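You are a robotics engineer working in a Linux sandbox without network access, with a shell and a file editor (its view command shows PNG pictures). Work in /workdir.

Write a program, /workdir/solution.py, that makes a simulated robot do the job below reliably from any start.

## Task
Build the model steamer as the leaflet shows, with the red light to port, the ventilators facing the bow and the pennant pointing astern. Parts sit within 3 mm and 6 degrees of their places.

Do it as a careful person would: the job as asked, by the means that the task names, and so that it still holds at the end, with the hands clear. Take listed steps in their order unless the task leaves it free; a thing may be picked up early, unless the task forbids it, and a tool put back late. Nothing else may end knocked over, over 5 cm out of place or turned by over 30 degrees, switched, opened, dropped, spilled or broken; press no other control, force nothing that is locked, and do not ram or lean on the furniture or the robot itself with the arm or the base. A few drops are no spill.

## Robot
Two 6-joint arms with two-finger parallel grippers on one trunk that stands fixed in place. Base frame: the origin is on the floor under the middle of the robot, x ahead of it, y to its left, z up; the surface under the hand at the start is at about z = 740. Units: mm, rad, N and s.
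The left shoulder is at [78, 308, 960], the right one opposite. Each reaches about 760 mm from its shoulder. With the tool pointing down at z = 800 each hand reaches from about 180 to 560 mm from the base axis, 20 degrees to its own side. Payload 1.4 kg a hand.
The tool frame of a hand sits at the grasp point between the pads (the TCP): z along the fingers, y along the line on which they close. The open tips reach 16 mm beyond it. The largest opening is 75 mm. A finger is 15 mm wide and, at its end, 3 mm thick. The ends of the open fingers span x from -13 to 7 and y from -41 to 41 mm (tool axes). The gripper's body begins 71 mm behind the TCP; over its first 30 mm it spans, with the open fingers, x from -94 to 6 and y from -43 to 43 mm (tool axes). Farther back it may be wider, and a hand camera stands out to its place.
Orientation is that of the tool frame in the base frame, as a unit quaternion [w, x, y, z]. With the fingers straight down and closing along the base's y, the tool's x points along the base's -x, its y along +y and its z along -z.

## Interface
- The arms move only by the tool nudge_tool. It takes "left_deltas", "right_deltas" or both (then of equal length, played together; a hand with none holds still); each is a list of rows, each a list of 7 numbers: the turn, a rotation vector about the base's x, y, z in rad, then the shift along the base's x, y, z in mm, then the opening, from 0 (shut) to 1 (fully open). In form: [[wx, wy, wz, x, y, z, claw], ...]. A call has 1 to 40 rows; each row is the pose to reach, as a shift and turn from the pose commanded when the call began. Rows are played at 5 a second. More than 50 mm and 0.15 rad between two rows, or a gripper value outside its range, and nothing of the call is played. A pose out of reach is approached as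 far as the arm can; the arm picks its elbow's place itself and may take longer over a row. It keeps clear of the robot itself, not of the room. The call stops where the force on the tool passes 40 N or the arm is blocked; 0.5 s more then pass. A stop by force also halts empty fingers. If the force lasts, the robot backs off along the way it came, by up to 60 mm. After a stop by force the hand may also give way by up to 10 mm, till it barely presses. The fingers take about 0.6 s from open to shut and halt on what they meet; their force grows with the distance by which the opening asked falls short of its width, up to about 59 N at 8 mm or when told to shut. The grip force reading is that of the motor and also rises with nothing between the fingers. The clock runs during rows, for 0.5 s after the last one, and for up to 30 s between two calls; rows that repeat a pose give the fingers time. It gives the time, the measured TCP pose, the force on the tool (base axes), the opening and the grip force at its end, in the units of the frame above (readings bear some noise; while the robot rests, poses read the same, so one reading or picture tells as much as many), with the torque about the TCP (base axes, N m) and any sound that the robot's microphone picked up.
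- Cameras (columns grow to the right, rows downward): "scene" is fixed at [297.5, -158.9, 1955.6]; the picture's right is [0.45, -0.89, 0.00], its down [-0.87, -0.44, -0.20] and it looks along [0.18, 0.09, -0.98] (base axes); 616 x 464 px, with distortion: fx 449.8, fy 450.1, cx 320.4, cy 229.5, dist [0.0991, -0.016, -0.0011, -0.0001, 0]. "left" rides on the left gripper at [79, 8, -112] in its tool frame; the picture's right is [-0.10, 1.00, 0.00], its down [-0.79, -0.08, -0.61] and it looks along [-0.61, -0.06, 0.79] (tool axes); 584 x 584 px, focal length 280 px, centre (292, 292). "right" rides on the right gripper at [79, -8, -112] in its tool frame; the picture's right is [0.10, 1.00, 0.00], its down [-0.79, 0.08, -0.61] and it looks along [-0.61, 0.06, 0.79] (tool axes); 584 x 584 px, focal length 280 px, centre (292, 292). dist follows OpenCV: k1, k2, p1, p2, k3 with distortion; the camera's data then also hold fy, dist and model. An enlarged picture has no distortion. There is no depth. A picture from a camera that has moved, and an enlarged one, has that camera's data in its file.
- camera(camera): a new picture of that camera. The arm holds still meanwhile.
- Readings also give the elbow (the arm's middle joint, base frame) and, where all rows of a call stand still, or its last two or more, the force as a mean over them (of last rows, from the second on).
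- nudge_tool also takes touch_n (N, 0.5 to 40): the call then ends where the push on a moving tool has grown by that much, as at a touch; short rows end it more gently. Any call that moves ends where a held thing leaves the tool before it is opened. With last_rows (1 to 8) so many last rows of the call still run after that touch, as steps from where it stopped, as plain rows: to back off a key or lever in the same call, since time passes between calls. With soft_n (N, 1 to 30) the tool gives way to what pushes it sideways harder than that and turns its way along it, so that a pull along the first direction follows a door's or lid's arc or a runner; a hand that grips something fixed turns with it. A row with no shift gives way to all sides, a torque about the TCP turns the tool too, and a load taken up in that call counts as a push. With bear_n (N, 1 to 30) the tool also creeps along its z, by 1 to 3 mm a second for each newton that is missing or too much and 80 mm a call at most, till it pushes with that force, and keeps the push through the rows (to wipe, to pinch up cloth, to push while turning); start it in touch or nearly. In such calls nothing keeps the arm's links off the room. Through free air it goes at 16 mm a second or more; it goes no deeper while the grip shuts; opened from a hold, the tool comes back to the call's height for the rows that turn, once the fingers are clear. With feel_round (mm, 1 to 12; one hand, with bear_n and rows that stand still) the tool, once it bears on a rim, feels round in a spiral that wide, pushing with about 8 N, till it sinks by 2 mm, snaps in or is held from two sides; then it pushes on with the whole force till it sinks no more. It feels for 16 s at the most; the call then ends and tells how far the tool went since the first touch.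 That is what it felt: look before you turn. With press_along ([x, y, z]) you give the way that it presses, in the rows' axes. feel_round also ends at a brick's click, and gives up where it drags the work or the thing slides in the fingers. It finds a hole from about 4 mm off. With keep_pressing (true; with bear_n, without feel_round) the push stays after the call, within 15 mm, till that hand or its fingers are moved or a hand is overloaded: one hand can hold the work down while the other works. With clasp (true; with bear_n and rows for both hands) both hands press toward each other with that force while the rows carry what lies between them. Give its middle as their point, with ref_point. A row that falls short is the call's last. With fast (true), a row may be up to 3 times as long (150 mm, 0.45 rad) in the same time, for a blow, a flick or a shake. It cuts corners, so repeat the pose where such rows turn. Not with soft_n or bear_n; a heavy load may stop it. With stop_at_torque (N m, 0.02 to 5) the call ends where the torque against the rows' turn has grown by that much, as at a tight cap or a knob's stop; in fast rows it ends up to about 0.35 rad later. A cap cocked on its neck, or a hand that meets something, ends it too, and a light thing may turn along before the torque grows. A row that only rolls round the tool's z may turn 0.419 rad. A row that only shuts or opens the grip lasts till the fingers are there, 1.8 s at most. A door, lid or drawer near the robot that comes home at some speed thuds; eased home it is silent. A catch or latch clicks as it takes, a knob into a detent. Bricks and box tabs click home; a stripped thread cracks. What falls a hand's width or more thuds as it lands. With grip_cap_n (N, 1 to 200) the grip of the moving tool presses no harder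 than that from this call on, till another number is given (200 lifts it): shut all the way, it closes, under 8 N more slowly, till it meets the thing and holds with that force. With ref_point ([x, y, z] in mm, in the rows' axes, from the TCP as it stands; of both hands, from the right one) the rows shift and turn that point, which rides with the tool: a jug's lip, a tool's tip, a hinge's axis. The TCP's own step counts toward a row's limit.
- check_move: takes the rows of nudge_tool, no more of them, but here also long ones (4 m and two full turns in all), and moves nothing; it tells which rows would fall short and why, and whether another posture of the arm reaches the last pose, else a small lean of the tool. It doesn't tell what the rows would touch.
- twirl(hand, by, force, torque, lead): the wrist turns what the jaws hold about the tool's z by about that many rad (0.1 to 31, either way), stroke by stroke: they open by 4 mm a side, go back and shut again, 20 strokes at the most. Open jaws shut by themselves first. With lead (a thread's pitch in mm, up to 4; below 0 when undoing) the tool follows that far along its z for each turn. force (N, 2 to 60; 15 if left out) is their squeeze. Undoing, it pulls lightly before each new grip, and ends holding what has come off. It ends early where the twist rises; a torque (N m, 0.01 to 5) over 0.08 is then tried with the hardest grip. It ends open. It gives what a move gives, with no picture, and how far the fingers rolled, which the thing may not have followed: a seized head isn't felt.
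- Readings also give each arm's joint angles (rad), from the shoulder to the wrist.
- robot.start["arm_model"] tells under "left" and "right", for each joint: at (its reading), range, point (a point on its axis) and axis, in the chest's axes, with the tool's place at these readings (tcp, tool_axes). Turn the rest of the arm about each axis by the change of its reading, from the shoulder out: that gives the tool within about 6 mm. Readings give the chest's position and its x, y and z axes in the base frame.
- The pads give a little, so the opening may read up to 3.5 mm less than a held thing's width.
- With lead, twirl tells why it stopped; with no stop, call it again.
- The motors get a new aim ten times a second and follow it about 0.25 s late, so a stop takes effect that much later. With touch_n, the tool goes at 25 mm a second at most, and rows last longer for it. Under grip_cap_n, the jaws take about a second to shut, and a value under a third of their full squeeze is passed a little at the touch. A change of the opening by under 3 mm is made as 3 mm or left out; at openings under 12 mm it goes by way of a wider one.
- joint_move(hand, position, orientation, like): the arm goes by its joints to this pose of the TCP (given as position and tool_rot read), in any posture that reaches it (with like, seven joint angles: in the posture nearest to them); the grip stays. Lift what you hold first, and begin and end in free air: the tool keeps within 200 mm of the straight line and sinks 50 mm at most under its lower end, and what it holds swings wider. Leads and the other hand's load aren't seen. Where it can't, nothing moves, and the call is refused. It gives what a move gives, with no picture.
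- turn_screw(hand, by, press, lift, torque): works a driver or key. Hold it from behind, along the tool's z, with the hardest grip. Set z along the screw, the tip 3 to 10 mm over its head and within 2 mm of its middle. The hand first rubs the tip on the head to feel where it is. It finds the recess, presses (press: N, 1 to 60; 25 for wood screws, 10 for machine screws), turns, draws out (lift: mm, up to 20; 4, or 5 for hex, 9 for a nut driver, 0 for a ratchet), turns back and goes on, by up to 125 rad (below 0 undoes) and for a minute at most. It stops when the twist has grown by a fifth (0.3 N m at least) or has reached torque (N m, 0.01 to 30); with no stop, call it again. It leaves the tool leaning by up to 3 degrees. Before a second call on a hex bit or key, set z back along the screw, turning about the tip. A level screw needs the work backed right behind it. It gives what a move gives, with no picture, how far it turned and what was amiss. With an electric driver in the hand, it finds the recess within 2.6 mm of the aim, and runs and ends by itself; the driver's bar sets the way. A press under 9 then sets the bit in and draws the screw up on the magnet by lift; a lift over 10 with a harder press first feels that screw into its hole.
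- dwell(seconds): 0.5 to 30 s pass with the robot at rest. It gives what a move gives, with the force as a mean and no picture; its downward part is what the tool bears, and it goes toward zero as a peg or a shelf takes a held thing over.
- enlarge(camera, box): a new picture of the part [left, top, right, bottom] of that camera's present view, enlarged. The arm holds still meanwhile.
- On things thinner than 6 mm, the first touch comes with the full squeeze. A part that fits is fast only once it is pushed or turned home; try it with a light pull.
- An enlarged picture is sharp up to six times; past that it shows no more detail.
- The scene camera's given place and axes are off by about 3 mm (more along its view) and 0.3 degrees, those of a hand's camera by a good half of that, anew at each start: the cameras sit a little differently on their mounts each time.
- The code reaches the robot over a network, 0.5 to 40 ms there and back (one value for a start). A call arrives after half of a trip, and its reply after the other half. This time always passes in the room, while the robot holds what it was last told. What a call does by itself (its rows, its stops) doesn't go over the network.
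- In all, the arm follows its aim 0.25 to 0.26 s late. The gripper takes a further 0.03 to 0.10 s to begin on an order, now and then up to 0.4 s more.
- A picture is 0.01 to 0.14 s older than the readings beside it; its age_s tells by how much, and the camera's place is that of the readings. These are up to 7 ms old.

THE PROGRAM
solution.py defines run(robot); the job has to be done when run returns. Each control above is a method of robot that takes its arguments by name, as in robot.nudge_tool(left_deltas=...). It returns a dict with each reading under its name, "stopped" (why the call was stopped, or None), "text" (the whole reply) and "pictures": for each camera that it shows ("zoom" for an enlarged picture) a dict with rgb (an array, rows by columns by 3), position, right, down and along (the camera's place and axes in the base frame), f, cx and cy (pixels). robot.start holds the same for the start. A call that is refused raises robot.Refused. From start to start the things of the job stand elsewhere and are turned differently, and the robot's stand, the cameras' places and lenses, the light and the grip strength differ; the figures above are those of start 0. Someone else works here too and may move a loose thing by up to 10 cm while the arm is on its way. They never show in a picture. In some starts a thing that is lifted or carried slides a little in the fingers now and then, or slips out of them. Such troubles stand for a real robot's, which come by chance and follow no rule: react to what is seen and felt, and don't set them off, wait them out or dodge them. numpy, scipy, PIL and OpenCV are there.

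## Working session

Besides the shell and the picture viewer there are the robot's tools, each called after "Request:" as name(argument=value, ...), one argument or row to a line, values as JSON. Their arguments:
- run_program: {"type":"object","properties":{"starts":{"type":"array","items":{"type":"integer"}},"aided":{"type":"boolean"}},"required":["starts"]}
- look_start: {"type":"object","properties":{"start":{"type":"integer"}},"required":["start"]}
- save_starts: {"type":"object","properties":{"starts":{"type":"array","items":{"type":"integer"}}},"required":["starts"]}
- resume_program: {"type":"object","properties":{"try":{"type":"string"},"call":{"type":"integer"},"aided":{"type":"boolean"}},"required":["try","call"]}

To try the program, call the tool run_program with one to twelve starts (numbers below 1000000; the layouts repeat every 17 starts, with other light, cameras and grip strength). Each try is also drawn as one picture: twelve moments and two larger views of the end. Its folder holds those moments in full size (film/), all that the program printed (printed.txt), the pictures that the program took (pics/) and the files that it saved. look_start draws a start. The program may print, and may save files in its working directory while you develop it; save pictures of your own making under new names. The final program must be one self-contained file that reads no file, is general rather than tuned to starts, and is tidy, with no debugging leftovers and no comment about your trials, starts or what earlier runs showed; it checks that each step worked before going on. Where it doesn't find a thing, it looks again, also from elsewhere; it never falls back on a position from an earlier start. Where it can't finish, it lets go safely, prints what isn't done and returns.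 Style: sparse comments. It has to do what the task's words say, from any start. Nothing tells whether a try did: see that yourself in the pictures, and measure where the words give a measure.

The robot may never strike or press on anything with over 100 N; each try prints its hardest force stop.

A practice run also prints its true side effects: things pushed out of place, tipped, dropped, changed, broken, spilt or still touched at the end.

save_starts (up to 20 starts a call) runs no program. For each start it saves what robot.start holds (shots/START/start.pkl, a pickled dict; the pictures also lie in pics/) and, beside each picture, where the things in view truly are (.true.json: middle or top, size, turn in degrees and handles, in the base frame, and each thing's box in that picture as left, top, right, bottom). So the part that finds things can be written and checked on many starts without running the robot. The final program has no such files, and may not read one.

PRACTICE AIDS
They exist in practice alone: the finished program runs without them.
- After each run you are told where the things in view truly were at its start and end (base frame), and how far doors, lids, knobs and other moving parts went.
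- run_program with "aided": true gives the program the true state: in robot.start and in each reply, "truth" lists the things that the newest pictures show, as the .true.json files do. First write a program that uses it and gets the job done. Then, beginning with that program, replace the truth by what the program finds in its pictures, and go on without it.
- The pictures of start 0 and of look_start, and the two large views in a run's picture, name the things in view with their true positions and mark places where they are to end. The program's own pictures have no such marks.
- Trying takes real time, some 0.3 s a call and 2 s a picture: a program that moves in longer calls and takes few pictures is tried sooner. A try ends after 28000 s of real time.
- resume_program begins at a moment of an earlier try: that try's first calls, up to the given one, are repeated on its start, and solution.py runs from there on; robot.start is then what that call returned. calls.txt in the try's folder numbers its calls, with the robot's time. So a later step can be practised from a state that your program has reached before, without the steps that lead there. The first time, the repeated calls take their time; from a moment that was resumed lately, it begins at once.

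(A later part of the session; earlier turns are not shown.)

Request:
run_program(
  starts=[61,63,60,67,56,51],
  aided=true,
)

```text
start 61: the program ran to its end; ended at 1331 s after 862 calls; force stops 0; side effects: none; picture: runs/023_start61/film.png
truly, at the start (base frame, mm): long saloon middle [360.0, 305.0, 764.0], turned -90.0 degrees; boat deck middle [440.0, -260.0, 768.0], turned -90.0 degrees; wheelhouse middle [632.0, 343.0, 769.0], turned 73.0 degrees; stern cabin middle [370.0, 185.0, 761.0], turned 104.0 degrees; funnel middle [716.0, 369.0, 774.0], turned -59.0 degrees; brass binnacle middle [396.0, 84.0, 760.0], turned -22.0 degrees; capstan middle [448.0, 203.0, 759.0], turned 176.0 degrees; red side light middle [487.0, -34.0, 759.0], turned 121.0 degrees; cowl ventilator middle [430.0, -369.0, 762.0], turned -111.0 degrees; lifeboat middle [348.0, -14.0, 761.0], turned -162.0 degrees; hatch cover middle [436.0, -83.0, 758.0], turned 164.0 degrees; green side light middle [542.0, -439.0, 749.0], turned -119.0 degrees; cowl ventilator middle [574.0, -263.0, 772.0], turned -129.0 degrees; lifeboat middle [304.0, 118.0, 749.0], turned 90.0 degrees; hatch cover middle [332.0, -80.0, 758.0], turned -61.0 degrees; foremast middle [340.0, -210.0, 826.0], turned -90.0 degrees
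truly, at the end (base frame, mm): long saloon middle [579.0, 26.0, 849.0], turned -90.0 degrees; boat deck middle [579.0, 26.0, 881.0], turned -91.0 degrees; wheelhouse middle [579.0, -37.0, 887.0], turned 89.0 degrees; stern cabin middle [580.0, 199.0, 846.0], turned 91.0 degrees; funnel middle [579.0, 11.0, 917.0], turned -87.0 degrees; brass binnacle middle [579.0, -37.0, 908.0], turned 36.0 degrees; capstan middle [578.0, -157.0, 844.0], turned 99.0 degrees; red side light middle [620.0, -47.0, 877.0], turned 73.0 degrees; cowl ventilator middle [541.0, 3.0, 890.0], turned -91.0 degrees; lifeboat middle [618.0, 72.0, 879.0], turned 89.0 degrees; hatch cover middle [580.0, 139.0, 843.0], turned -90.0 degrees; green side light middle [537.0, -46.0, 877.0], turned -75.0 degrees; cowl ventilator middle [617.0, 3.0, 890.0], turned -92.0 degrees; lifeboat middle [542.0, 73.0, 879.0], turned -90.0 degrees; hatch cover middle [578.0, -88.0, 843.0], turned 90.0 degrees; foremast middle [578.0, -124.0, 889.0], turned -77.0 degrees
The steamer is built.
calls 862 pics 460 t 1330.5 cpu 254 MB 361

start 63: the program ran to its end; ended at 1403 s after 940 calls; force stops 0; side effects: none; picture: runs/023_start63/film.png
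truly, at the start (base frame, mm): long saloon middle [410.0, 305.0, 764.0], turned -90.0 degrees; boat deck middle [490.0, -260.0, 768.0], turned -90.0 degrees; wheelhouse middle [553.0, 376.0, 769.0], turned 59.0 degrees; stern cabin middle [414.0, 186.0, 761.0], turned -66.0 degrees; funnel middle [601.0, 437.0, 753.0], turned 5.0 degrees; brass binnacle middle [558.0, 218.0, 760.0], turned 171.0 degrees; capstan middle [635.0, 287.0, 759.0], turned 45.0 degrees; red side light middle [415.0, -162.0, 759.0], turned -28.0 degrees; cowl ventilator middle [645.0, -292.0, 772.0], turned -51.0 degrees; lifeboat middle [442.0, 89.0, 761.0], turned -115.0 degrees; hatch cover middle [361.0, -93.0, 757.0], turned 165.0 degrees; green side light middle [520.0, -447.0, 749.0], turned 76.0 degrees; cowl ventilator middle [587.0, -315.0, 772.0], turned -180.0 degrees; lifeboat middle [502.0, -99.0, 761.0], turned 87.0 degrees; hatch cover middle [380.0, 111.0, 758.0], turned 89.0 degrees; foremast middle [390.0, -210.0, 826.0], turned -90.0 degrees
truly, at the end (base frame, mm): long saloon middle [630.0, 25.0, 849.0], turned 90.0 degrees; boat deck middle [630.0, 25.0, 881.0], turned -90.0 degrees; wheelhouse middle [631.0, -38.0, 887.0], turned -90.0 degrees; stern cabin middle [631.0, 198.0, 846.0], turned -90.0 degrees; funnel middle [631.0, 11.0, 917.0], turned -68.0 degrees; brass binnacle middle [631.0, -37.0, 908.0], turned 101.0 degrees; capstan middle [630.0, -158.0, 844.0], turned 82.0 degrees; red side light middle [672.0, -46.0, 877.0], turned 82.0 degrees; cowl ventilator middle [593.0, 2.0, 890.0], turned -90.0 degrees; lifeboat middle [592.0, 72.0, 879.0], turned -90.0 degrees; hatch cover middle [630.0, 138.0, 843.0], turned -90.0 degrees; green side light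 middle [590.0, -47.0, 877.0], turned 27.0 degrees; cowl ventilator middle [669.0, 3.0, 890.0], turned -94.0 degrees; lifeboat middle [668.0, 73.0, 879.0], turned 90.0 degrees; hatch cover middle [630.0, -88.0, 843.0], turned 90.0 degrees; foremast middle [630.0, -125.0, 889.0], turned -45.0 degrees
The steamer is built.
calls 940 pics 502 t 1403.4 cpu 271 MB 361

start 60: the program ran to its end; ended at 1370 s after 905 calls; force stops 0; side effects: none; picture: runs/023_start60/film.png
truly, at the start (base frame, mm): long saloon middle [360.0, 305.0, 764.0], turned -90.0 degrees; boat deck middle [428.0, -348.0, 768.0], turned -96.0 degrees; wheelhouse middle [433.0, 379.0, 769.0], turned 32.0 degrees; stern cabin middle [436.0, 303.0, 761.0], turned -86.0 degrees; funnel middle [687.0, 334.0, 774.0], turned 135.0 degrees; brass binnacle middle [688.0, 303.0, 747.0], turned -47.0 degrees; capstan middle [431.0, 216.0, 759.0], turned 60.0 degrees; red side light middle [638.0, -241.0, 759.0], turned -27.0 degrees; cowl ventilator middle [582.0, -307.0, 772.0], turned -40.0 degrees; lifeboat middle [375.0, 178.0, 761.0], turned 85.0 degrees; hatch cover middle [432.0, -105.0, 758.0], turned -21.0 degrees; green side light middle [560.0, -422.0, 749.0], turned -173.0 degrees; cowl ventilator middle [564.0, -256.0, 772.0], turned 10.0 degrees; lifeboat middle [335.0, 81.0, 761.0], turned -164.0 degrees; hatch cover middle [451.0, -191.0, 758.0], turned 128.0 degrees; foremast middle [340.0, -210.0, 826.0], turned -90.0 degrees
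truly, at the end (base frame, mm): long saloon middle [578.0, 25.0, 849.0], turned -90.0 degrees; boat deck middle [578.0, 25.0, 881.0], turned -91.0 degrees; wheelhouse middle [578.0, -38.0, 887.0], turned 90.0 degrees; stern cabin middle [580.0, 198.0, 846.0], turned -91.0 degrees; funnel middle [578.0, 11.0, 917.0], turned 100.0 degrees; brass binnacle middle [578.0, -38.0, 908.0], turned 37.0 degrees; capstan middle [577.0, -158.0, 844.0], turned -30.0 degrees; red side light middle [619.0, -47.0, 877.0], turned -55.0 degrees; cowl ventilator middle [616.0, 3.0, 890.0], turned -90.0 degrees; lifeboat middle [541.0, 72.0, 879.0], turned -90.0 degrees; hatch cover middle [579.0, 139.0, 843.0], turned 89.0 degrees; green side light middle [537.0, -46.0, 877.0], turned 147.0 degrees; cowl ventilator middle [540.0, 3.0, 890.0], turned -91.0 degrees; lifeboat middle [616.0, 72.0, 879.0], turned 90.0 degrees; hatch cover middle [577.0, -87.0, 843.0], turned 89.0 degrees; foremast middle [577.0, -124.0, 889.0], turned -30.0 degrees
The steamer is built.
calls 905 pics 482 t 1370.0 cpu 266 MB 356

start 67: the program ran to its end; ended at 2167 s after 1393 calls; force stops 0; side effects: none; picture: runs/023_start67/film.png
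truly, at the start (base frame, mm): long saloon middle [310.0, 155.0, 764.0], turned -90.0 degrees; boat deck middle [390.0, -410.0, 768.0], turned -90.0 degrees; wheelhouse middle [621.0, 186.0, 764.0], turned -38.0 degrees; stern cabin middle [379.0, 132.0, 761.0], turned 165.0 degrees; funnel middle [628.0, 311.0, 774.0], turned -1.0 degrees; capstan middle [475.0, 145.0, 759.0], turned -90.0 degrees; red side light middle [562.0, -376.0, 759.0], turned -48.0 degrees; cowl ventilator middle [487.0, -405.0, 772.0], turned 180.0 degrees; lifeboat middle [433.0, -186.0, 761.0], turned 91.0 degrees; hatch cover middle [287.0, -23.0, 758.0], turned 61.0 degrees; green side light middle [648.0, -445.0, 749.0], turned 110.0 degrees; cowl ventilator middle [475.0, -439.0, 772.0], turned 131.0 degrees; lifeboat middle [407.0, 73.0, 761.0], turned -163.0 degrees; hatch cover middle [330.0, -116.0, 758.0], turned -82.0 degrees; foremast middle [290.0, -360.0, 826.0], turned -90.0 degrees; mainmast middle [290.0, -410.0, 822.0], turned -90.0 degrees
truly, at the end (base frame, mm): long saloon middle [531.0, -125.0, 849.0], turned -90.0 degrees; boat deck middle [531.0, -125.0, 881.0], turned -90.0 degrees; wheelhouse middle [531.0, -187.0, 887.0], turned -90.0 degrees; stern cabin middle [530.0, 48.0, 846.0], turned -90.0 degrees; funnel middle [531.0, -139.0, 917.0], turned 12.0 degrees; brass binnacle middle [531.0, -187.0, 908.0], turned -146.0 degrees; capstan middle [530.0, -308.0, 844.0], turned 169.0 degrees; red side light middle [572.0, -197.0, 877.0], turned -99.0 degrees; cowl ventilator middle [569.0, -147.0, 890.0], turned -87.0 degrees; lifeboat middle [568.0, -78.0, 879.0], turned 90.0 degrees; hatch cover middle [531.0, -238.0, 843.0], turned -90.0 degrees;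 green side light middle [489.0, -197.0, 877.0], turned 123.0 degrees; cowl ventilator middle [493.0, -147.0, 890.0], turned -87.0 degrees; lifeboat middle [492.0, -78.0, 879.0], turned -89.0 degrees; hatch cover middle [531.0, -12.0, 843.0], turned -91.0 degrees; foremast middle [530.0, -275.0, 889.0], turned 159.0 degrees
The steamer is built.
calls 1393 pics 696 t 2166.6 cpu 445 MB 358

start 56: the program ran to its end; ended at 1248 s after 821 calls; force stops 0; side effects: none; picture: runs/023_start56/film.png
truly, at the start (base frame, mm): long saloon middle [360.0, 305.0, 764.0], turned -90.0 degrees; boat deck middle [435.0, -289.0, 768.0], turned 74.0 degrees; wheelhouse middle [448.0, 443.0, 759.0], turned -63.0 degrees; stern cabin middle [486.0, 214.0, 761.0], turned -174.0 degrees; funnel middle [735.0, 339.0, 774.0], turned -31.0 degrees; brass binnacle middle [424.0, 240.0, 760.0], turned -28.0 degrees; capstan middle [637.0, 275.0, 759.0], turned 49.0 degrees; red side light middle [463.0, -149.0, 759.0], turned -122.0 degrees; cowl ventilator middle [547.0, -277.0, 772.0], turned -36.0 degrees; lifeboat middle [387.0, 131.0, 761.0], turned 135.0 degrees; hatch cover middle [427.0, -67.0, 758.0], turned 139.0 degrees; green side light middle [668.0, -407.0, 749.0], turned 66.0 degrees; cowl ventilator middle [604.0, -336.0, 772.0], turned -148.0 degrees; lifeboat middle [361.0, 0.0, 761.0], turned 173.0 degrees; hatch cover middle [614.0, -241.0, 758.0], turned -149.0 degrees; foremast middle [340.0, -210.0, 826.0], turned -90.0 degrees
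truly, at the end (base frame, mm): long saloon middle [579.0, 26.0, 849.0], turned -90.0 degrees; boat deck middle [579.0, 25.0, 881.0], turned -90.0 degrees; wheelhouse middle [579.0, -38.0, 887.0], turned -90.0 degrees; stern cabin middle [580.0, 198.0, 846.0], turned -90.0 degrees; funnel middle [579.0, 11.0, 917.0], turned -83.0 degrees; brass binnacle middle [579.0, -37.0, 908.0], turned -75.0 degrees; capstan middle [578.0, -158.0, 844.0], turned 90.0 degrees; red side light middle [620.0, -46.0, 877.0], turned 147.0 degrees; cowl ventilator middle [541.0, 3.0, 890.0], turned -89.0 degrees; lifeboat middle [541.0, 72.0, 879.0], turned 90.0 degrees; hatch cover middle [579.0, 139.0, 843.0], turned 90.0 degrees; green side light middle [538.0, -47.0, 877.0], turned 68.0 degrees; cowl ventilator middle [617.0, 3.0, 890.0], turned -91.0 degrees; lifeboat middle [616.0, 72.0, 879.0], turned -90.0 degrees; hatch cover middle [578.0, -88.0, 843.0], turned 90.0 degrees; foremast middle [578.0, -125.0, 889.0], turned -39.0 degrees
The steamer is built.
calls 821 pics 434 t 1247.5 cpu 238 MB 357

start 51: the program ran to its end; ended at 2717 s after 1501 calls; force stops 0; side effects: st flag is still touched; picture: runs/023_start51/film.png
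truly, at the start (base frame, mm): long saloon middle [384.0, 247.0, 764.0], turned 47.0 degrees; boat deck middle [440.0, -360.0, 768.0], turned -90.0 degrees; wheelhouse middle [539.0, 388.0, 759.0], turned 3.0 degrees; stern cabin middle [466.0, 117.0, 761.0], turned 74.0 degrees; funnel middle [626.0, 358.0, 774.0], turned -105.0 degrees; brass binnacle middle [561.0, 220.0, 760.0], turned 176.0 degrees; capstan middle [641.0, 214.0, 759.0], turned 83.0 degrees; red side light middle [640.0, -380.0, 759.0], turned -72.0 degrees; cowl ventilator middle [534.0, -374.0, 772.0], turned -53.0 degrees; lifeboat middle [396.0, 19.0, 761.0], turned -101.0 degrees; hatch cover middle [353.0, 111.0, 758.0], turned 10.0 degrees; green side light middle [545.0, -484.0, 749.0], turned 107.0 degrees; cowl ventilator middle [531.0, -442.0, 772.0], turned 147.0 degrees; lifeboat middle [408.0, -158.0, 761.0], turned -180.0 degrees; hatch cover middle [368.0, -57.0, 758.0], turned -83.0 degrees; foremast middle [340.0, -310.0, 826.0], turned -90.0 degrees
truly, at the end (base frame, mm): long saloon middle [573.0, -76.0, 849.0], turned 93.0 degrees; boat deck middle [573.0, -76.0, 881.0], turned -87.0 degrees; wheelhouse middle [577.0, -139.0, 887.0], turned -87.0 degrees; stern cabin middle [565.0, 97.0, 846.0], turned 93.0 degrees; funnel middle [574.0, -90.0, 917.0], turned -81.0 degrees; brass binnacle middle [577.0, -139.0, 908.0], turned -16.0 degrees; capstan middle [582.0, -259.0, 844.0], turned 72.0 degrees; red side light middle [618.0, -146.0, 877.0], turned -70.0 degrees; cowl ventilator middle [536.0, -101.0, 890.0], turned -86.0 degrees; lifeboat middle [608.0, -27.0, 879.0], turned -87.0 degrees; hatch cover middle [578.0, -189.0, 843.0], turned -87.0 degrees; green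 side light middle [536.0, -150.0, 877.0], turned 111.0 degrees; cowl ventilator middle [612.0, -97.0, 890.0], turned -89.0 degrees; lifeboat middle [533.0, -32.0, 879.0], turned 93.0 degrees; hatch cover middle [568.0, 37.0, 843.0], turned -87.0 degrees; foremast middle [580.0, -225.0, 889.0], turned 74.0 degrees
arm.zoom(point, radius)]
            ~~~~~~~~^^^^^^^^^^^^^^^
  File "solution.py", line 943, in zoom
    return self.enlarge(self.size / 2 + self.f * np.array([x, y]) / depth, self.f * radius / depth)
           ~~~~~~~~~~~~^^^^^^^^^^^^^^^^^^^^^^^^^^^^^^^^^^^^^^^^^^^^^^^^^^^^^^^^^^^^^^^^^^^^^^^^^^^^
  File "solution.py", line 939, in enlarge
    return self.picture(self.robot.enlarge(camera=self.hand, box=box)['pictures']['zoom'])
                        ~~~~~~~~~~~~~~~~~~^^^^^^^^^^^^^^^^^^^^^^^^^^^
  File "solution.py", line 2600, in call
    if s.n > CAP: raise KeyboardInterrupt('too many calls')
                  ^^^^^^^^^^^^^^^^^^^^^^^^^^^^^^^^^^^^^^^^^
KeyboardInterrupt: too many calls

calls 1501 pics 668 t 2716.7 cpu 678 MB 359
```

```bash
cd /workdir && cat nf.py && python3 nf.py 023_start51 | cut -c1-150 | head -120
```

```text
"notes, without the lines of steps that went smoothly; nf.py RUNDIR [FROM TO]"
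import sys,re
L=[l.rstrip() for l in open(f'runs/{sys.argv[1]}/notes.txt')]
a,b=(int(sys.argv[2]),int(sys.argv[3])) if len(sys.argv)>2 else (-1,99)
groups=[[]];cur=-1;ids=[-1]
for l in L:
    m=re.match(r'STEP (\d+)',l)
    if m and int(m[1])!=cur: cur=int(m[1]);groups.append([]);ids.append(cur)
    groups[-1].append(re.sub(r'\s+',' ',re.sub(r'np.float64\(([^)]*)\)',r'\1',l)).replace('[ ','[').replace('. ',' ').replace('.]',']').replace('truth-belief','T-B'))
ok=[]
for k,g in zip(ids,groups):
    if not a<=k<=b: continue
    t='\n'.join(g)
    if k>=0 and not re.search('TROUBLE|False|NOT|peck [2-9]|NO PLAN|STOP|Error|INSPECT|missing',t) and 'seated' in t and t.count('slid')<2:
        ok.append(f"{k}:{t.count(' pick ')}/{t.count('peck')}"+' '.join(l[:70] for l in g if 'T-B placed' in l));continue
    if ok: print('ok',*ok);ok=[]
    last=[]
    for l in g:
        if l in last[-3:]: continue
        last.append(l);print(l[:125].replace('nudge_tool stopped in ','').replace('the commanded pose is now',''))
if ok: print('ok',*ok)
ship [584.22 -73.75 750 ] -90.3 0.7
fingers left 0.77 [-1.78 0.82 1.25]
fingers right 0.78 [0.67 1.53 -0.24]
survey: missing []
ok 0:1/1 1:1/1 2:2/1 3:1/1 4:1/2 5:1/2 6:1/1 7:1/1 8:1/2 9:1/2 10:2/1 11:2/1
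STEP 12 n 481 pick hatch cover l w47 t42>42 ln6 e117/51 fr12/12 c9
STEP 12 n 492 hold hatch cover l w46 t44>44 ln8 e58/58 fr12/12 c4
 peck 0 n1 lead 6.6 land [0.2 -0.6] rot [-0.5 -0.4 0 ] h 16 -> [1.1 -2.1 7.3]
 peck 1 n2 lead 6.6 land [-0 0.6] rot [0.2 -0.2 -0.7] h 11 -> [0.1 -0.5 4.6]
 peck 2 n1 lead 6.6 land [-0.3 -0.2] rot [-0 0.4 0.2] h 14 -> [0.4 -0.5 1 ]
 in drop 1.5999999999999996 h 1.0 seen [0.6 1.4 0.3 0.3 0.1 1 ]
 seated hatch cover sup 0.74 n 431 v2 [0.8 -0 0.4 -0.3 -0.1 0.2]
STEP 13 n 519 pick hatch cover r w35 t31>31 ln6 e70/70 fr12/3 c10
 STOP 526 row 9 (right hand): the held thing left the tool;  the measured one
TROUBLE 526 the arm stopped short: stopped in row 9 (right hand): the held thing left the tool;  the
look_around: missing []
STEP 13 n 535 pick hatch cover r w47 t12>12 ln12 e45/52 fr10/11 c11
STEP 13 n 546 hold hatch cover r w47 t14>14 ln14 e59/59 fr12/12 c3
 lost? 0.41 5 0.45
 lost? 0.43 4 0.47
 peck 0 n2 lead 6.6 land [0.7 0.3] rot [-0.2 -0.8 0.5] h 14 -> [1.8 0.8 7.8]
 peck 1 n2 lead 6.6 land [-0.7 0.3] rot [-0 0.2 -0.4] h 13 -> [-0.2 0.4 1.2]
 lost? 0.43 7 0.49
 in drop 1.5999999999999996 h 1.2 seen [-0.1 1.2 -0.8 -0.3 -0.4 1.6]
 lost? 0.44 2 0.45
 seated hatch cover sup 0.80 n 385 v2 [0.2 -0.2 -0.3 0.1 0.1 0.4]
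ok 14:1/1 15:1/1 16:1/1
STEP 17 n 670 pick flagstaff r w6 t8>6 ln0 e110/108 fr20/20 c18 ->[230 -240 0]t0
STEP 17 n 680 hold flagstaff r w6 t7>7 ln-0 e108/108 fr20/20 c0 ->[230 -240 0]t0
 peck 0 n1 lead 20 land [-0.1 -0.5] rot [-0.1 -1 -0.2] h 27 -> [-6.1 -0.2 8.6]
 peck 1 n1 lead 20 land [0.5 0.3] rot [0.1 -1.7 -0.5] h 28 -> [-5.8 -1.6 8.4]
 peck 2 n4 lead 20 land [-0.3 0.3] rot [0.3 -1.3 -0.4] h 26 -> [-5.6 -1.6 9.2]
 peck 3 n3 lead 20 land [-2 -1] rot [0.5 -0.1 1.3] h 28 -> [-5.8 -2.8 8.6]
 peck 4 n1 lead 20 land [1.7 0.6] rot [0.8 -1 0.3] h 26 -> [-4.2 -0.5 9.5]
 in drop 0.0 h -0.2 seen [-0.3 0 -0.8 -5.1 -2.2 -0 ]
 peck 5 n3 lead 20 land [-0.4 -1.2] rot [0.3 -1.8 0.5] h 28 -> [-6.4 -2 9.2]
 peck 6 n3 lead 20 land [-0.8 1.6] rot [1 -0.7 0.5] h 28 -> [-2.8 -0.2 19.2]
 peck 7 n3 lead 20 land [1.7 -0.6] rot [0.5 -0.9 0.2] h 27 -> [-0.7 -2.7 18.7]
 peck 8 n4 lead 20 land [1.9 2.5] rot [1.2 -0.6 0.1] h 28 -> [0.2 1.1 18.4]
STEP 17 n 744 hold flagstaff r w6 t12>12 ln1 e105/105 fr20/20 c0 ->[230 -240 0]t0
 peck 0 n2 lead 20 land [-0 -0.2] rot [1 -1.4 -0 ] h 27 -> [-5.3 -1.6 9.5]
 peck 1 n6 lead 20 land [-0.7 0.6] rot [1.5 -1 0.8] h 26 -> [-4.4 -0.9 9.1]
 in drop 0.0 h -0.3 seen [-0.1 -0.3 0.8 -3.4 -2 -0.3]
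 peck 2 n7 lead 20 land [1.7 1 ] rot [0.6 -2.3 -0.2] h 26 -> [-2.9 -2 11.9]
 in drop 0.0 h -1.1 seen [0.7 -0.1 -0.1 -4.5 -1.2 -0.7]
 peck 3 n3 lead 20 land [0.1 -0.7] rot [0.4 -1.2 -0.5] h 26 -> [-5.6 -3.6 9.5]
 peck 4 n3 lead 20 land [-1.7 -1.3] rot [0.6 -0.9 0.5] h 28 -> [-5.2 -2.2 8.5]
 peck 5 n6 lead 20 land [1.3 1.8] rot [0.9 -1.8 -0.4] h 27 -> [-0.4 0.9 18.8]
 peck 6 n1 lead 20 land [0.2 -1.5] rot [0.2 -0.6 -0.4] h 27 -> [-4.3 -4 10 ]
 peck 7 n3 lead 20 land [-0 1.2] rot [0.8 -0.9 -1.3] h 27 -> [-1.9 -0.2 19.1]
 peck 8 n2 lead 20 land [1.9 -0.2] rot [0.7 -0.5 0.5] h 27 -> [-0.8 -2.3 19.1]
 peck 9 n5 lead 20 land [-2.6 0.2] rot [1 -1.9 0.5] h 27 -> [-5.7 -3.2 19.2]
TROUBLE 827 the flagstaff does not go home
STEP 17 n 829 hold flagstaff r w6 t17>17 ln1 e100/100 fr0/20 c0 ->[330 -240 0]t0
 peck 0 n2 lead 20 land [-0.4 0.4] rot [-0.7 0.3 0.3] h 27 -> [0.7 2.4 22.4]
 peck 1 n2 lead 20 land [-0.1 -0.5] rot [-0.2 0.7 -0.6] h 27 -> [1.2 0.2 22.3]
 peck 2 n3 lead 20 land [0.6 -1.1] rot [0.1 0.8 -0.4] h 27 -> [1.9 -0.7 22.3]
 peck 3 n1 lead 20 land [-0.2 0.9] rot [-0.5 -0.6 -0.3] h 28 -> [2.1 1.1 23.2]
 peck 4 n5 lead 20 land [1.2 -0.1] rot [0.2 -0.8 -0.2] h 28 -> [3.5 0.2 23.3]
 peck 5 n2 lead 20 land [-1.3 1.9] rot [1.1 -0.3 -0.1] h 28 -> [1 1.4 23.3]
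 peck 6 n8 lead 20 land [-1.7 -1.9] rot [-3.6 -2.2 -0.9] h 25 -> [-0.1 -0.8 22.6]
STEP 17 n 883 hold flagstaff r w6 t23>25 ln-0 e89/101 fr0/20 c0 ->[330 -240 0]t0
 peck 0 n2 lead 20 land [-0.3 -0.5] rot [0 -0.7 0.2] h 27 -> [0 -2.9 22.1]
 peck 1 n3 lead 20 land [-0.2 0.3] rot [0.1 -0.2 0.8] h 27 -> [0.6 -0.6 21.8]
 peck 2 n2 lead 20 land [0.6 1 ] rot [-0.1 0.1 0.7] h 27 -> [1.3 -0.5 21.9]
 peck 3 n3 lead 20 land [0.3 -0.9] rot [-0.5 -1 0.3] h 26 -> [1.3 -2.3 22.1]
 peck 4 n1 lead 20 land [-1.3 -1.2] rot [-0.7 -0.2 0.2] h 28 -> [-0.2 -3.3 22.2]
 peck 5 n2 lead 20 land [1.4 1.3] rot [-0.3 -0 -0.4] h 27 -> [2.3 0.2 22.2]
 peck 6 n2 lead 20 land [-0.5 1.5] rot [0 -0.8 0.3] h 28 -> [0.9 0.2 21.8]
 peck 7 n4 lead 20 land [1.7 -1.5] rot [-0.8 -0.8 -0.1] h 27 -> [1.8 -4.7 22.2]
 peck 8 n3 lead 20 land [-1.6 -2.5] rot [-1 0.4 0.5] h 29 -> [-1.3 -3.8 22.3]
 peck 9 n2 lead 20 land [-1.3 0.3] rot [-0.6 -1 -0.5] h 28 -> [-0.4 -1.5 22.2]
TROUBLE 944 the flagstaff does not go home
STEP 17 n 946 hold flagstaff r w6 t26>0 ln-0 e98/91 fr0/20 c25 ->[148 -141 1]t25
 from above [92.21 -185.26 3.13] lean 90 yaw 131 956
STEP 17 n 956 pick flagstaff r w6 t4>90 ln0 e89/66 fr1/8 c22
 changed [136.39 116.84 -11.92 -12.94 12.94 -27.76]
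STEP 17 n 959 pick flagstaff r w6 t0>90 ln1 e108/61 fr2/3 c82 ->[-208 0 63]t0
STEP 17 n 971 hold flagstaff r w5 t89>89 ln-3 e56/56 fr8/8 c13 ->[-208 0 63]t0
 lost? 0.49 4 0.59
 peck 0 n2 lead 22 land [-0.1 -0.2] rot [0.4 -0.3 0.6] h 30 -> [0.7 -0 21.2]
 peck 1 n2 lead 22 land [-0 -0.5] rot [1.3 -0.9 0.3] h 28 -> [0.8 0.4 22.1]
 peck 2 n1 lead 22 land [0.5 0.4] rot [1.4 -1.2 0.4] h 29 -> [0.9 0.6 21.5]
 peck 3 n2 lead 22 land [-1.5 0.5] rot [1.3 0.4 0.5] h 29 -> [-2.6 0.4 13.9]
 in drop 0.0 h 4.1 seen [1 -0.7 -0.6 -2.8 -0 2.9]
 from above [-208.37 0.25 62.56] lean 2 yaw 2 1009
 seated flagstaff sup 0.41 n 304 v2 [1.7 -0.8 -27.7 0 0.4 0.2]
 NOT home
STEP 17 n 1012 pick flagstaff l w6 t60>60 ln0 e116/113 fr4/4 c17
 seated flagstaff sup 0.35 n 438 v2 [0.8 -0.5 -2.4 -0.5 0.3 0.1]
 changed [2.98 3.74 -150.8 20.3 -4.84 0.05]
STEP 17 n 1017 pick flagstaff l w6 t41>42 ln0 e63/81 fr20/12 c31 ->[-208 0 63]t0
 seated flagstaff sup 0.44 n 546 v2 [1.2 -1.5 22.8 0.2 0.4 0.2]
 NOT home
 changed [3.2 3.82 -158.57 7.77 -15.56 -0.04]
STEP 17 n 1022 pick flagstaff l w6 t79>78 ln0 e127/127 fr4/4 c22
 seated flagstaff sup 0.44 n 446 v2 [1.1 -1.6 22.4 0.3 0.3 0.2]
 NOT home
STEP 17 n 1034 hold flagstaff l w6 t78>78 ln-3 e127/127 fr8/8 c9
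STEP 17 n 1043 hold flagstaff l w6 t78>78 ln-0 e128/128 fr8/8 c7
 slid [12.84 0.39 2.74 0.28 0.38 -0.67]
STEP 17 n 1047 hold flagstaff l w6 t78>78 ln-0 e127/127 fr8/8 c7
 peck 0 n2 lead 22 land [-0.5 -0.3] rot [-0.5 -1.1 -0.5] h 30 -> [-0.3 0.4 16.1]
 held? 0.15 51
TROUBLE 1062 the flagstaff cannot be made out in the fingers
STEP 17 n 1064 hold flagstaff l w6 t78>78 ln-3 e128/128 fr8/8 c9
 peck 0 n3 lead 22 land [-0.2 0 ] rot [0.1 -0.7 1.6] h 30 -> [-0.7 0.3 15 ]
 in drop 0.0 h 4.1 seen [0.2 -1 -1.7 0.7 -0.3 4 ]
 from above [-208.38 0.15 62.64] lean 2 yaw 0 1087
 seated flagstaff sup 0.47 n 316 v2 [1.6 -0 -11.2 -0.1 0.4 0.4]
 NOT home
STEP 17 n 1089 pick flagstaff l w6 t60>60 ln0 e115/113 fr4/4 c17
 seated flagstaff sup 0.46 n 402 v2 [1.3 0 -27.4 0.1 0.2 0.4]
 changed [-0.25 0.27 -16.21 1.14 2.84 0.01]
STEP 17 n 1094 pick flagstaff l w6 t60>60 ln0 e115/113 fr4/4 c17
 seated flagstaff sup 0.43 n 390 v2 [1.7 -0.1 -27.3 0.3 0.6 0.3]
 NOT home
 held? 0.07 141
STEP 17 n 1105 hold flagstaff l w6 t60>60 ln-3 e114/114 fr8/8 c7
 lost? 0.19 4 0.49
```

```bash
cd /workdir; ls; wc -c src/*
```

```text
ba.py
bench
build.py
cal0.pkl
cal1.pkl
cal2.pkl
colours.pkl
ctl.py
dev.py
devold.py
dry.py
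dry2.py
e1.py
e10.py
e11.py
e12.py
e2.py
e3.py
e4.py
e5.py
e6.py
e7.py
e8.py
e9.py
ed.py
fake.py
finger.pkl
fl.py
k0_old.py
lib0.py
lint.py
log.pkl
mkbench.py
mkviews.py
mont.py
nf.py
notes.txt
o1.txt
o2.txt
out.pkl
par.json
pics
pmodels.py
runs
shots
solution.py
src
src_ctx10
src_ctx11
src_ctx3
src_ctx4
src_ctx5
src_ctx6
src_ctx7
src_ctx8
src_ctx9
start0
t.py
t1.py
t10.py
t11.py
t12.py
t13.py
t14.py
t15.py
t16.py
t17.py
t18.py
t19.py
t2.py
t20.py
t21.py
t22.py
t23.py
t24.py
t25.py
t26.py
t27.py
t28.py
t29.py
t3.py
t30.py
t31.py
t31old.py
t32.py
t33.py
t34.py
t35.py
t36.py
t37.py
t38.py
t39.py
t4.py
t40.py
t41.py
t42.py
t43.py
t44.py
t45.py
t46.py
t47.py
t48.py
t49.py
t5.py
t50.py
t51.py
t52.py
t53.py
t54.py
t55.py
t56.py
t57.py
t58.py
t59.py
t6.py
t60.py
t61.py
t62.py
t63.py
t64.py
t65.py
t66.py
t67.py
t68.py
t69.py
t7.py
t70.py
t71.py
t72.py
t73.py
t74.py
t75.py
t76.py
t77.py
t78.py
t79.py
t8.py
t80.py
t81.py
t82.py
t83.py
t84.py
t85.py
t86.py
t87.py
t88.py
t9.py
truth.pkl
v
views
x1.py
x2.py
x3.py
x4.py
  2039 src/a_math.py
  5738 src/b_shape.py
 10825 src/c_kit.py
  9954 src/d_see.py
 15798 src/e_arm.py
 10277 src/f_hand.py
  8863 src/g_site.py
  6680 src/h_find.py
 16535 src/i_search.py
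 14197 src/j_plan.py
 22135 src/k_act.py
 10457 src/l_job.py
  4147 src/zdev.py
137645 total
```

```bash
cd /workdir; cat src/g_site.py; cat nf.py
```

```text
# ---------------------------------------------------------------- what stands on the table, and moving among it


class Part:
    def __init__(self, name, kind, T):
        self.name, self.kind, self.shape, self.T = name, kind, kind.shape, T
        self.step, self.refusals, self.changes, self.witness = None, 0, 0, []

    def middle(self):
        return apply(self.T, self.shape.centre)


class Site:
    """The ship, the parts and the two arms."""

    def __init__(self, robot):
        self.robot, self.hand, self.kinds, self.likes = robot, Hand(), make_kinds(), colour_likes()
        self.slipway, self.belly, self.easel = Shape(slipway(), 1.2), Shape(belly(), 8), Shape(easel(), 20)
        self.unknown = Shape([(box(-600, 600, -300, 300, 0, 85), 'dark'), (box(200, 380, -270, -210, 0, 160), 'dark')], 50)
        self.ship_parts, self.deck_fittings = Shape(trim(), 8), Shape(slipway()[1:-3] + slipway()[-1:], 8)
        self.arms = [Arm(robot, hand, self.hand) for hand in ('left', 'right')]
        self.arms[0].mate, self.arms[1].mate = self.arms[::-1]
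        self.ship, self.parts, self.former, self.surveyed = None, [], [], False
        self.overviews = [self.overview(robot.start['pictures']['scene'])]
        self.scene, self.surveys, self.mislaid, self.struck, self.pinches = None, 0, [], {}, {}
        self.failed, self.stopovers = {name: [] for name in self.kinds}, dict.fromkeys(self.kinds, 0)
        watch(self)  #D

    def overview(self, data):
        """A picture of the fixed camera that knows where the arms hide the table."""
        pic = Picture(data)
        pic.hand = [(shape, inv(pic.T) @ T, margin) for arm in self.arms for shape, T, margin in arm.links(arm.q)]
        return pic

    def grasps(self, part):
        """The ways to pinch a part; those like ones that have failed cost more."""
        if part.name not in self.pinches:
            self.pinches[part.name] = find_grasps(part.kind, self.hand)
        rough = rough_grasps(part.kind, self.hand, part.T) if part.T[2, 2] < 0.98 and part in self.lying() else []
        grasps = Grasps(self.pinches[part.name] + rough)
        for T in self.failed[part.name]:
            unlike = norm(grasps.T[:, None, :3, :3] - part.kind.same[:, :3, :3] @ T[:3, :3], axis=(2, 3)).min(1)
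            grasps.cost += 3 * np.exp(-(unlike / 0.3) ** 2)
        return grasps

    def carrier(self, step):
        """The shape and the pose of what a step's part sits on."""
        name = LEAFLET[step][1]
        if name is None:
            return self.slipway, self.ship
        return next(((p.shape, p.T) for p in self.parts if p.name == name and p.step is not None), None)

    def seat(self, step):
        _, _, offset, turn, _ = LEAFLET[step]
        return self.carrier(step)[1] @ pose(offset, rz(turn * DEG))

    def sockets(self, name):
        """The pegs and holes that take a part: their poses, their depths and whose they are."""
        family = next((names for names in (RACK_HOLES, ('red light', 'green light')) if name in names), [name])
        taken = [part.step for part in self.parts]
        found = [(self.seat(k), row[4], row[0]) for k, row in enumerate(LEAFLET) if row[0] in family and self.carrier(k) and k not in taken]
        found += [(self.ship @ pose(hole), 20, owner) for owner, hole in RACK_HOLES.items() if owner in family]
        return [(T, lead, owner) for T, lead, owner in found if owner != 'flagstaff' or name == owner]

    def strike_off(self, part):
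        """Gives up a part's place; it has to be looked for."""
        self.parts = [p for p in self.parts if p is not part]
        self.mislaid.append((part.name, part.middle()))
        self.struck.setdefault(part.name, []).append(part.middle())

    def fixtures(self):
        return [(self.slipway, self.ship), *[(p.shape, p.T) for p in self.parts if p.step is not None]]

    def lying(self, but=None):
        held = [arm.held for arm in self.arms]
        return [p for p in self.parts if p is not but and p not in held]

    def room(self, but=None, surveyed=False, step=None):
        if self.ship is None:
            return Room([])
        fast = [self.slipway, self.easel] + [self.unknown] * (not (self.surveyed or surveyed))
        return Room([*[(shape, self.ship) for shape in fast], *[(p.shape, p.T) for p in self.lying(but)]],
                    None if step is None else (but.shape, self.seat(step)))

    def blockers(self, but=(), fixtures=True):
        """All that may hide something from a camera."""
        bodies = [(p.shape, p.T, 0.5) for p in self.lying() if p not in but and (fixtures or p.step is None)]
        bodies += [(self.belly, self.ship, 0.0)] + [(self.slipway, self.ship, -0.3)] * fixtures
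        return bodies + [(arm.held.shape, arm.pose() @ arm.grip, 1.0) for arm in self.arms if arm.held and arm.held not in but]

    def carried(self, arm, width):
        points = self.hand.points(width)
        if arm.held:
            points = np.vstack([points, apply(arm.grip, thinned(arm.held.shape.edge, 6.0))])
        return points

    def way(self, arm, goal, room, points):
        """The shortest way to joint angles that keeps the points clear of everything, and how much room it lacks."""
        def margins(qs):
            Ts = np.array([arm.pose(q) for q in qs])
            return Ts, np.c_[room.clearance(Ts, points), self.hand.from_trunk(Ts) / 4, room.above(arm.limb(qs)) / 4]

        def lack(qs):
            Ts, have = margins(qs)
            gone = norm(Ts[:, None, :3, 3] - ends[:, :3, 3], axis=2)
            return (np.minimum((19, 0, 0), (at_ends - (1.6, 1, 1) + 0.2 * gone[..., None]).min(1)) - have).max(1)
        nodes = np.array([arm.q, goal])
        ends, at_ends = margins(nodes)
        rng = np.random.default_rng(0)
        eased = [shifted(T @ pose((0, 0, -back)), UP * rise) for T in ends for back in (0, 35, 80) for rise in (0, 35, 80, 150)]
        folds = np.array([(0, -7, 0, 0, 0, 0), (0, -18, 0, 0, 0, 0), (0, -24, 20, 0, 0, 0), (0, -40, 25, 0, 0, 0)]) * DEG
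        strays = nodes[0] + rng.random((30, 1)) * (goal - arm.q) + rng.normal((0, -25, 0, 0, 0, 0), 18, (30, 6)) * DEG
        more = np.vstack([arm.solve(np.array(eased)), (nodes[:, None] + folds).reshape(-1, 6), strays])
        more = more[(leeway(more) > 0) & (norm(more[:, None] - nodes, axis=2).min(1) > DEG)]
        nodes = np.vstack([nodes, more[lack(more) < 8]])
        costs, lacks = norm(nodes[:, None] - nodes, axis=2) + 0.05, {}
        while True:
            before, path = dijkstra(costs, False, 1, True)[1], [0]
            while path[-1] != 1:
                path.append(before[path[-1]])
            legs = [(min(leg), max(leg)) for leg in zip(path, path[1:])]
            if all(leg in lacks for leg in legs):
                return nodes[path[1:]], max(lacks[leg] for leg in legs)
            for i, j in set(legs) - set(lacks):
                lacks[i, j] = short = max(0, lack(np.array(arm.rows(nodes[[i, j]], 12.0))).max()) if len(lacks) < 400 else 99
                costs[i, j] = costs[j, i] = costs[i, j] + 0.1 * short + 0.03 * short ** 2

    def travel(self, arm, goal, room, opening=None):
        if np.isnan(goal).any():
            raise Trouble('out of reach')
        if not arm.in_step or np.abs(arm.q - arm.aim).max() > 3 * DEG:
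            arm.jump(np.clip(arm.q, LOWEST, HIGHEST))
        via, lack = self.way(arm, goal, room, self.carried(arm, max(opening or 0, arm.width)))
        note('  travel lack', round(lack, 1), len(via)) if lack > 2 else 0  #D
        if lack > 14:
            raise Trouble('no free way')
        arm.follow(via, opening=opening)

    def park(self, arm, angles=ASIDE):
        if np.abs(arm.q - arm.posture(angles)).max() > 5 * DEG:
            self.travel(arm, arm.posture(angles), self.room(), None if arm.held else OPEN)

    def viewpoint(self, arm, target, distance, room, tilt=15, turn=0):
        """Joint angles that show the target from about that far, with the tool tilted and turned about so."""
        radial = math.atan2(*(target - arm.foot[:3, 3])[1::-1])
        sight = unit(np.array([-0.2, 0, 1]))
        options = np.array(list(itertools.product((0.7, 0.85, 1, 1.2, 1.4), range(-30, 61, 10), range(-80, 81, 20))))
        Ts = np.array([tool(target, radial + b * DEG, a * DEG) @ pose(-arm.mount[:3, 3] - sight * distance * k)
                       for k, a, b in options])
        qs = arm.solve(Ts)
        cost = 6 * np.abs(options[:, 0] - 1) + np.abs(options[:, 1] - tilt) / 15 + np.abs(options[:, 2] - turn) / 30
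        good = np.flatnonzero((leeway(qs) > 3) & (np.hypot(*(Ts[:, :2, 3] - arm.foot[:2, 3]).T) > 150) & (Ts[:, 0, 3] > 190))
        good = good[room.clearance(Ts[good], self.carried(arm, OPEN)) > 19]
        if not len(good):
            raise Trouble('no place to look from')
        return qs[good[cost[good].argmin()]]
"notes, without the lines of steps that went smoothly; nf.py RUNDIR [FROM TO]"
import sys,re
L=[l.rstrip() for l in open(f'runs/{sys.argv[1]}/notes.txt')]
a,b=(int(sys.argv[2]),int(sys.argv[3])) if len(sys.argv)>2 else (-1,99)
groups=[[]];cur=-1;ids=[-1]
for l in L:
    m=re.match(r'STEP (\d+)',l)
    if m and int(m[1])!=cur: cur=int(m[1]);groups.append([]);ids.append(cur)
    groups[-1].append(re.sub(r'\s+',' ',re.sub(r'np.float64\(([^)]*)\)',r'\1',l)).replace('[ ','[').replace('. ',' ').replace('.]',']').replace('truth-belief','T-B'))
ok=[]
for k,g in zip(ids,groups):
    if not a<=k<=b: continue
    t='\n'.join(g)
    if k>=0 and not re.search('TROUBLE|False|NOT|peck [2-9]|NO PLAN|STOP|Error|INSPECT|missing',t) and 'seated' in t and t.count('slid')<2:
        ok.append(f"{k}:{t.count(' pick ')}/{t.count('peck')}"+' '.join(l[:70] for l in g if 'T-B placed' in l));continue
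    if ok: print('ok',*ok);ok=[]
    last=[]
    for l in g:
        if l in last[-3:]: continue
        last.append(l);print(l[:125].replace('nudge_tool stopped in ','').replace('the commanded pose is now',''))
if ok: print('ok',*ok)
```

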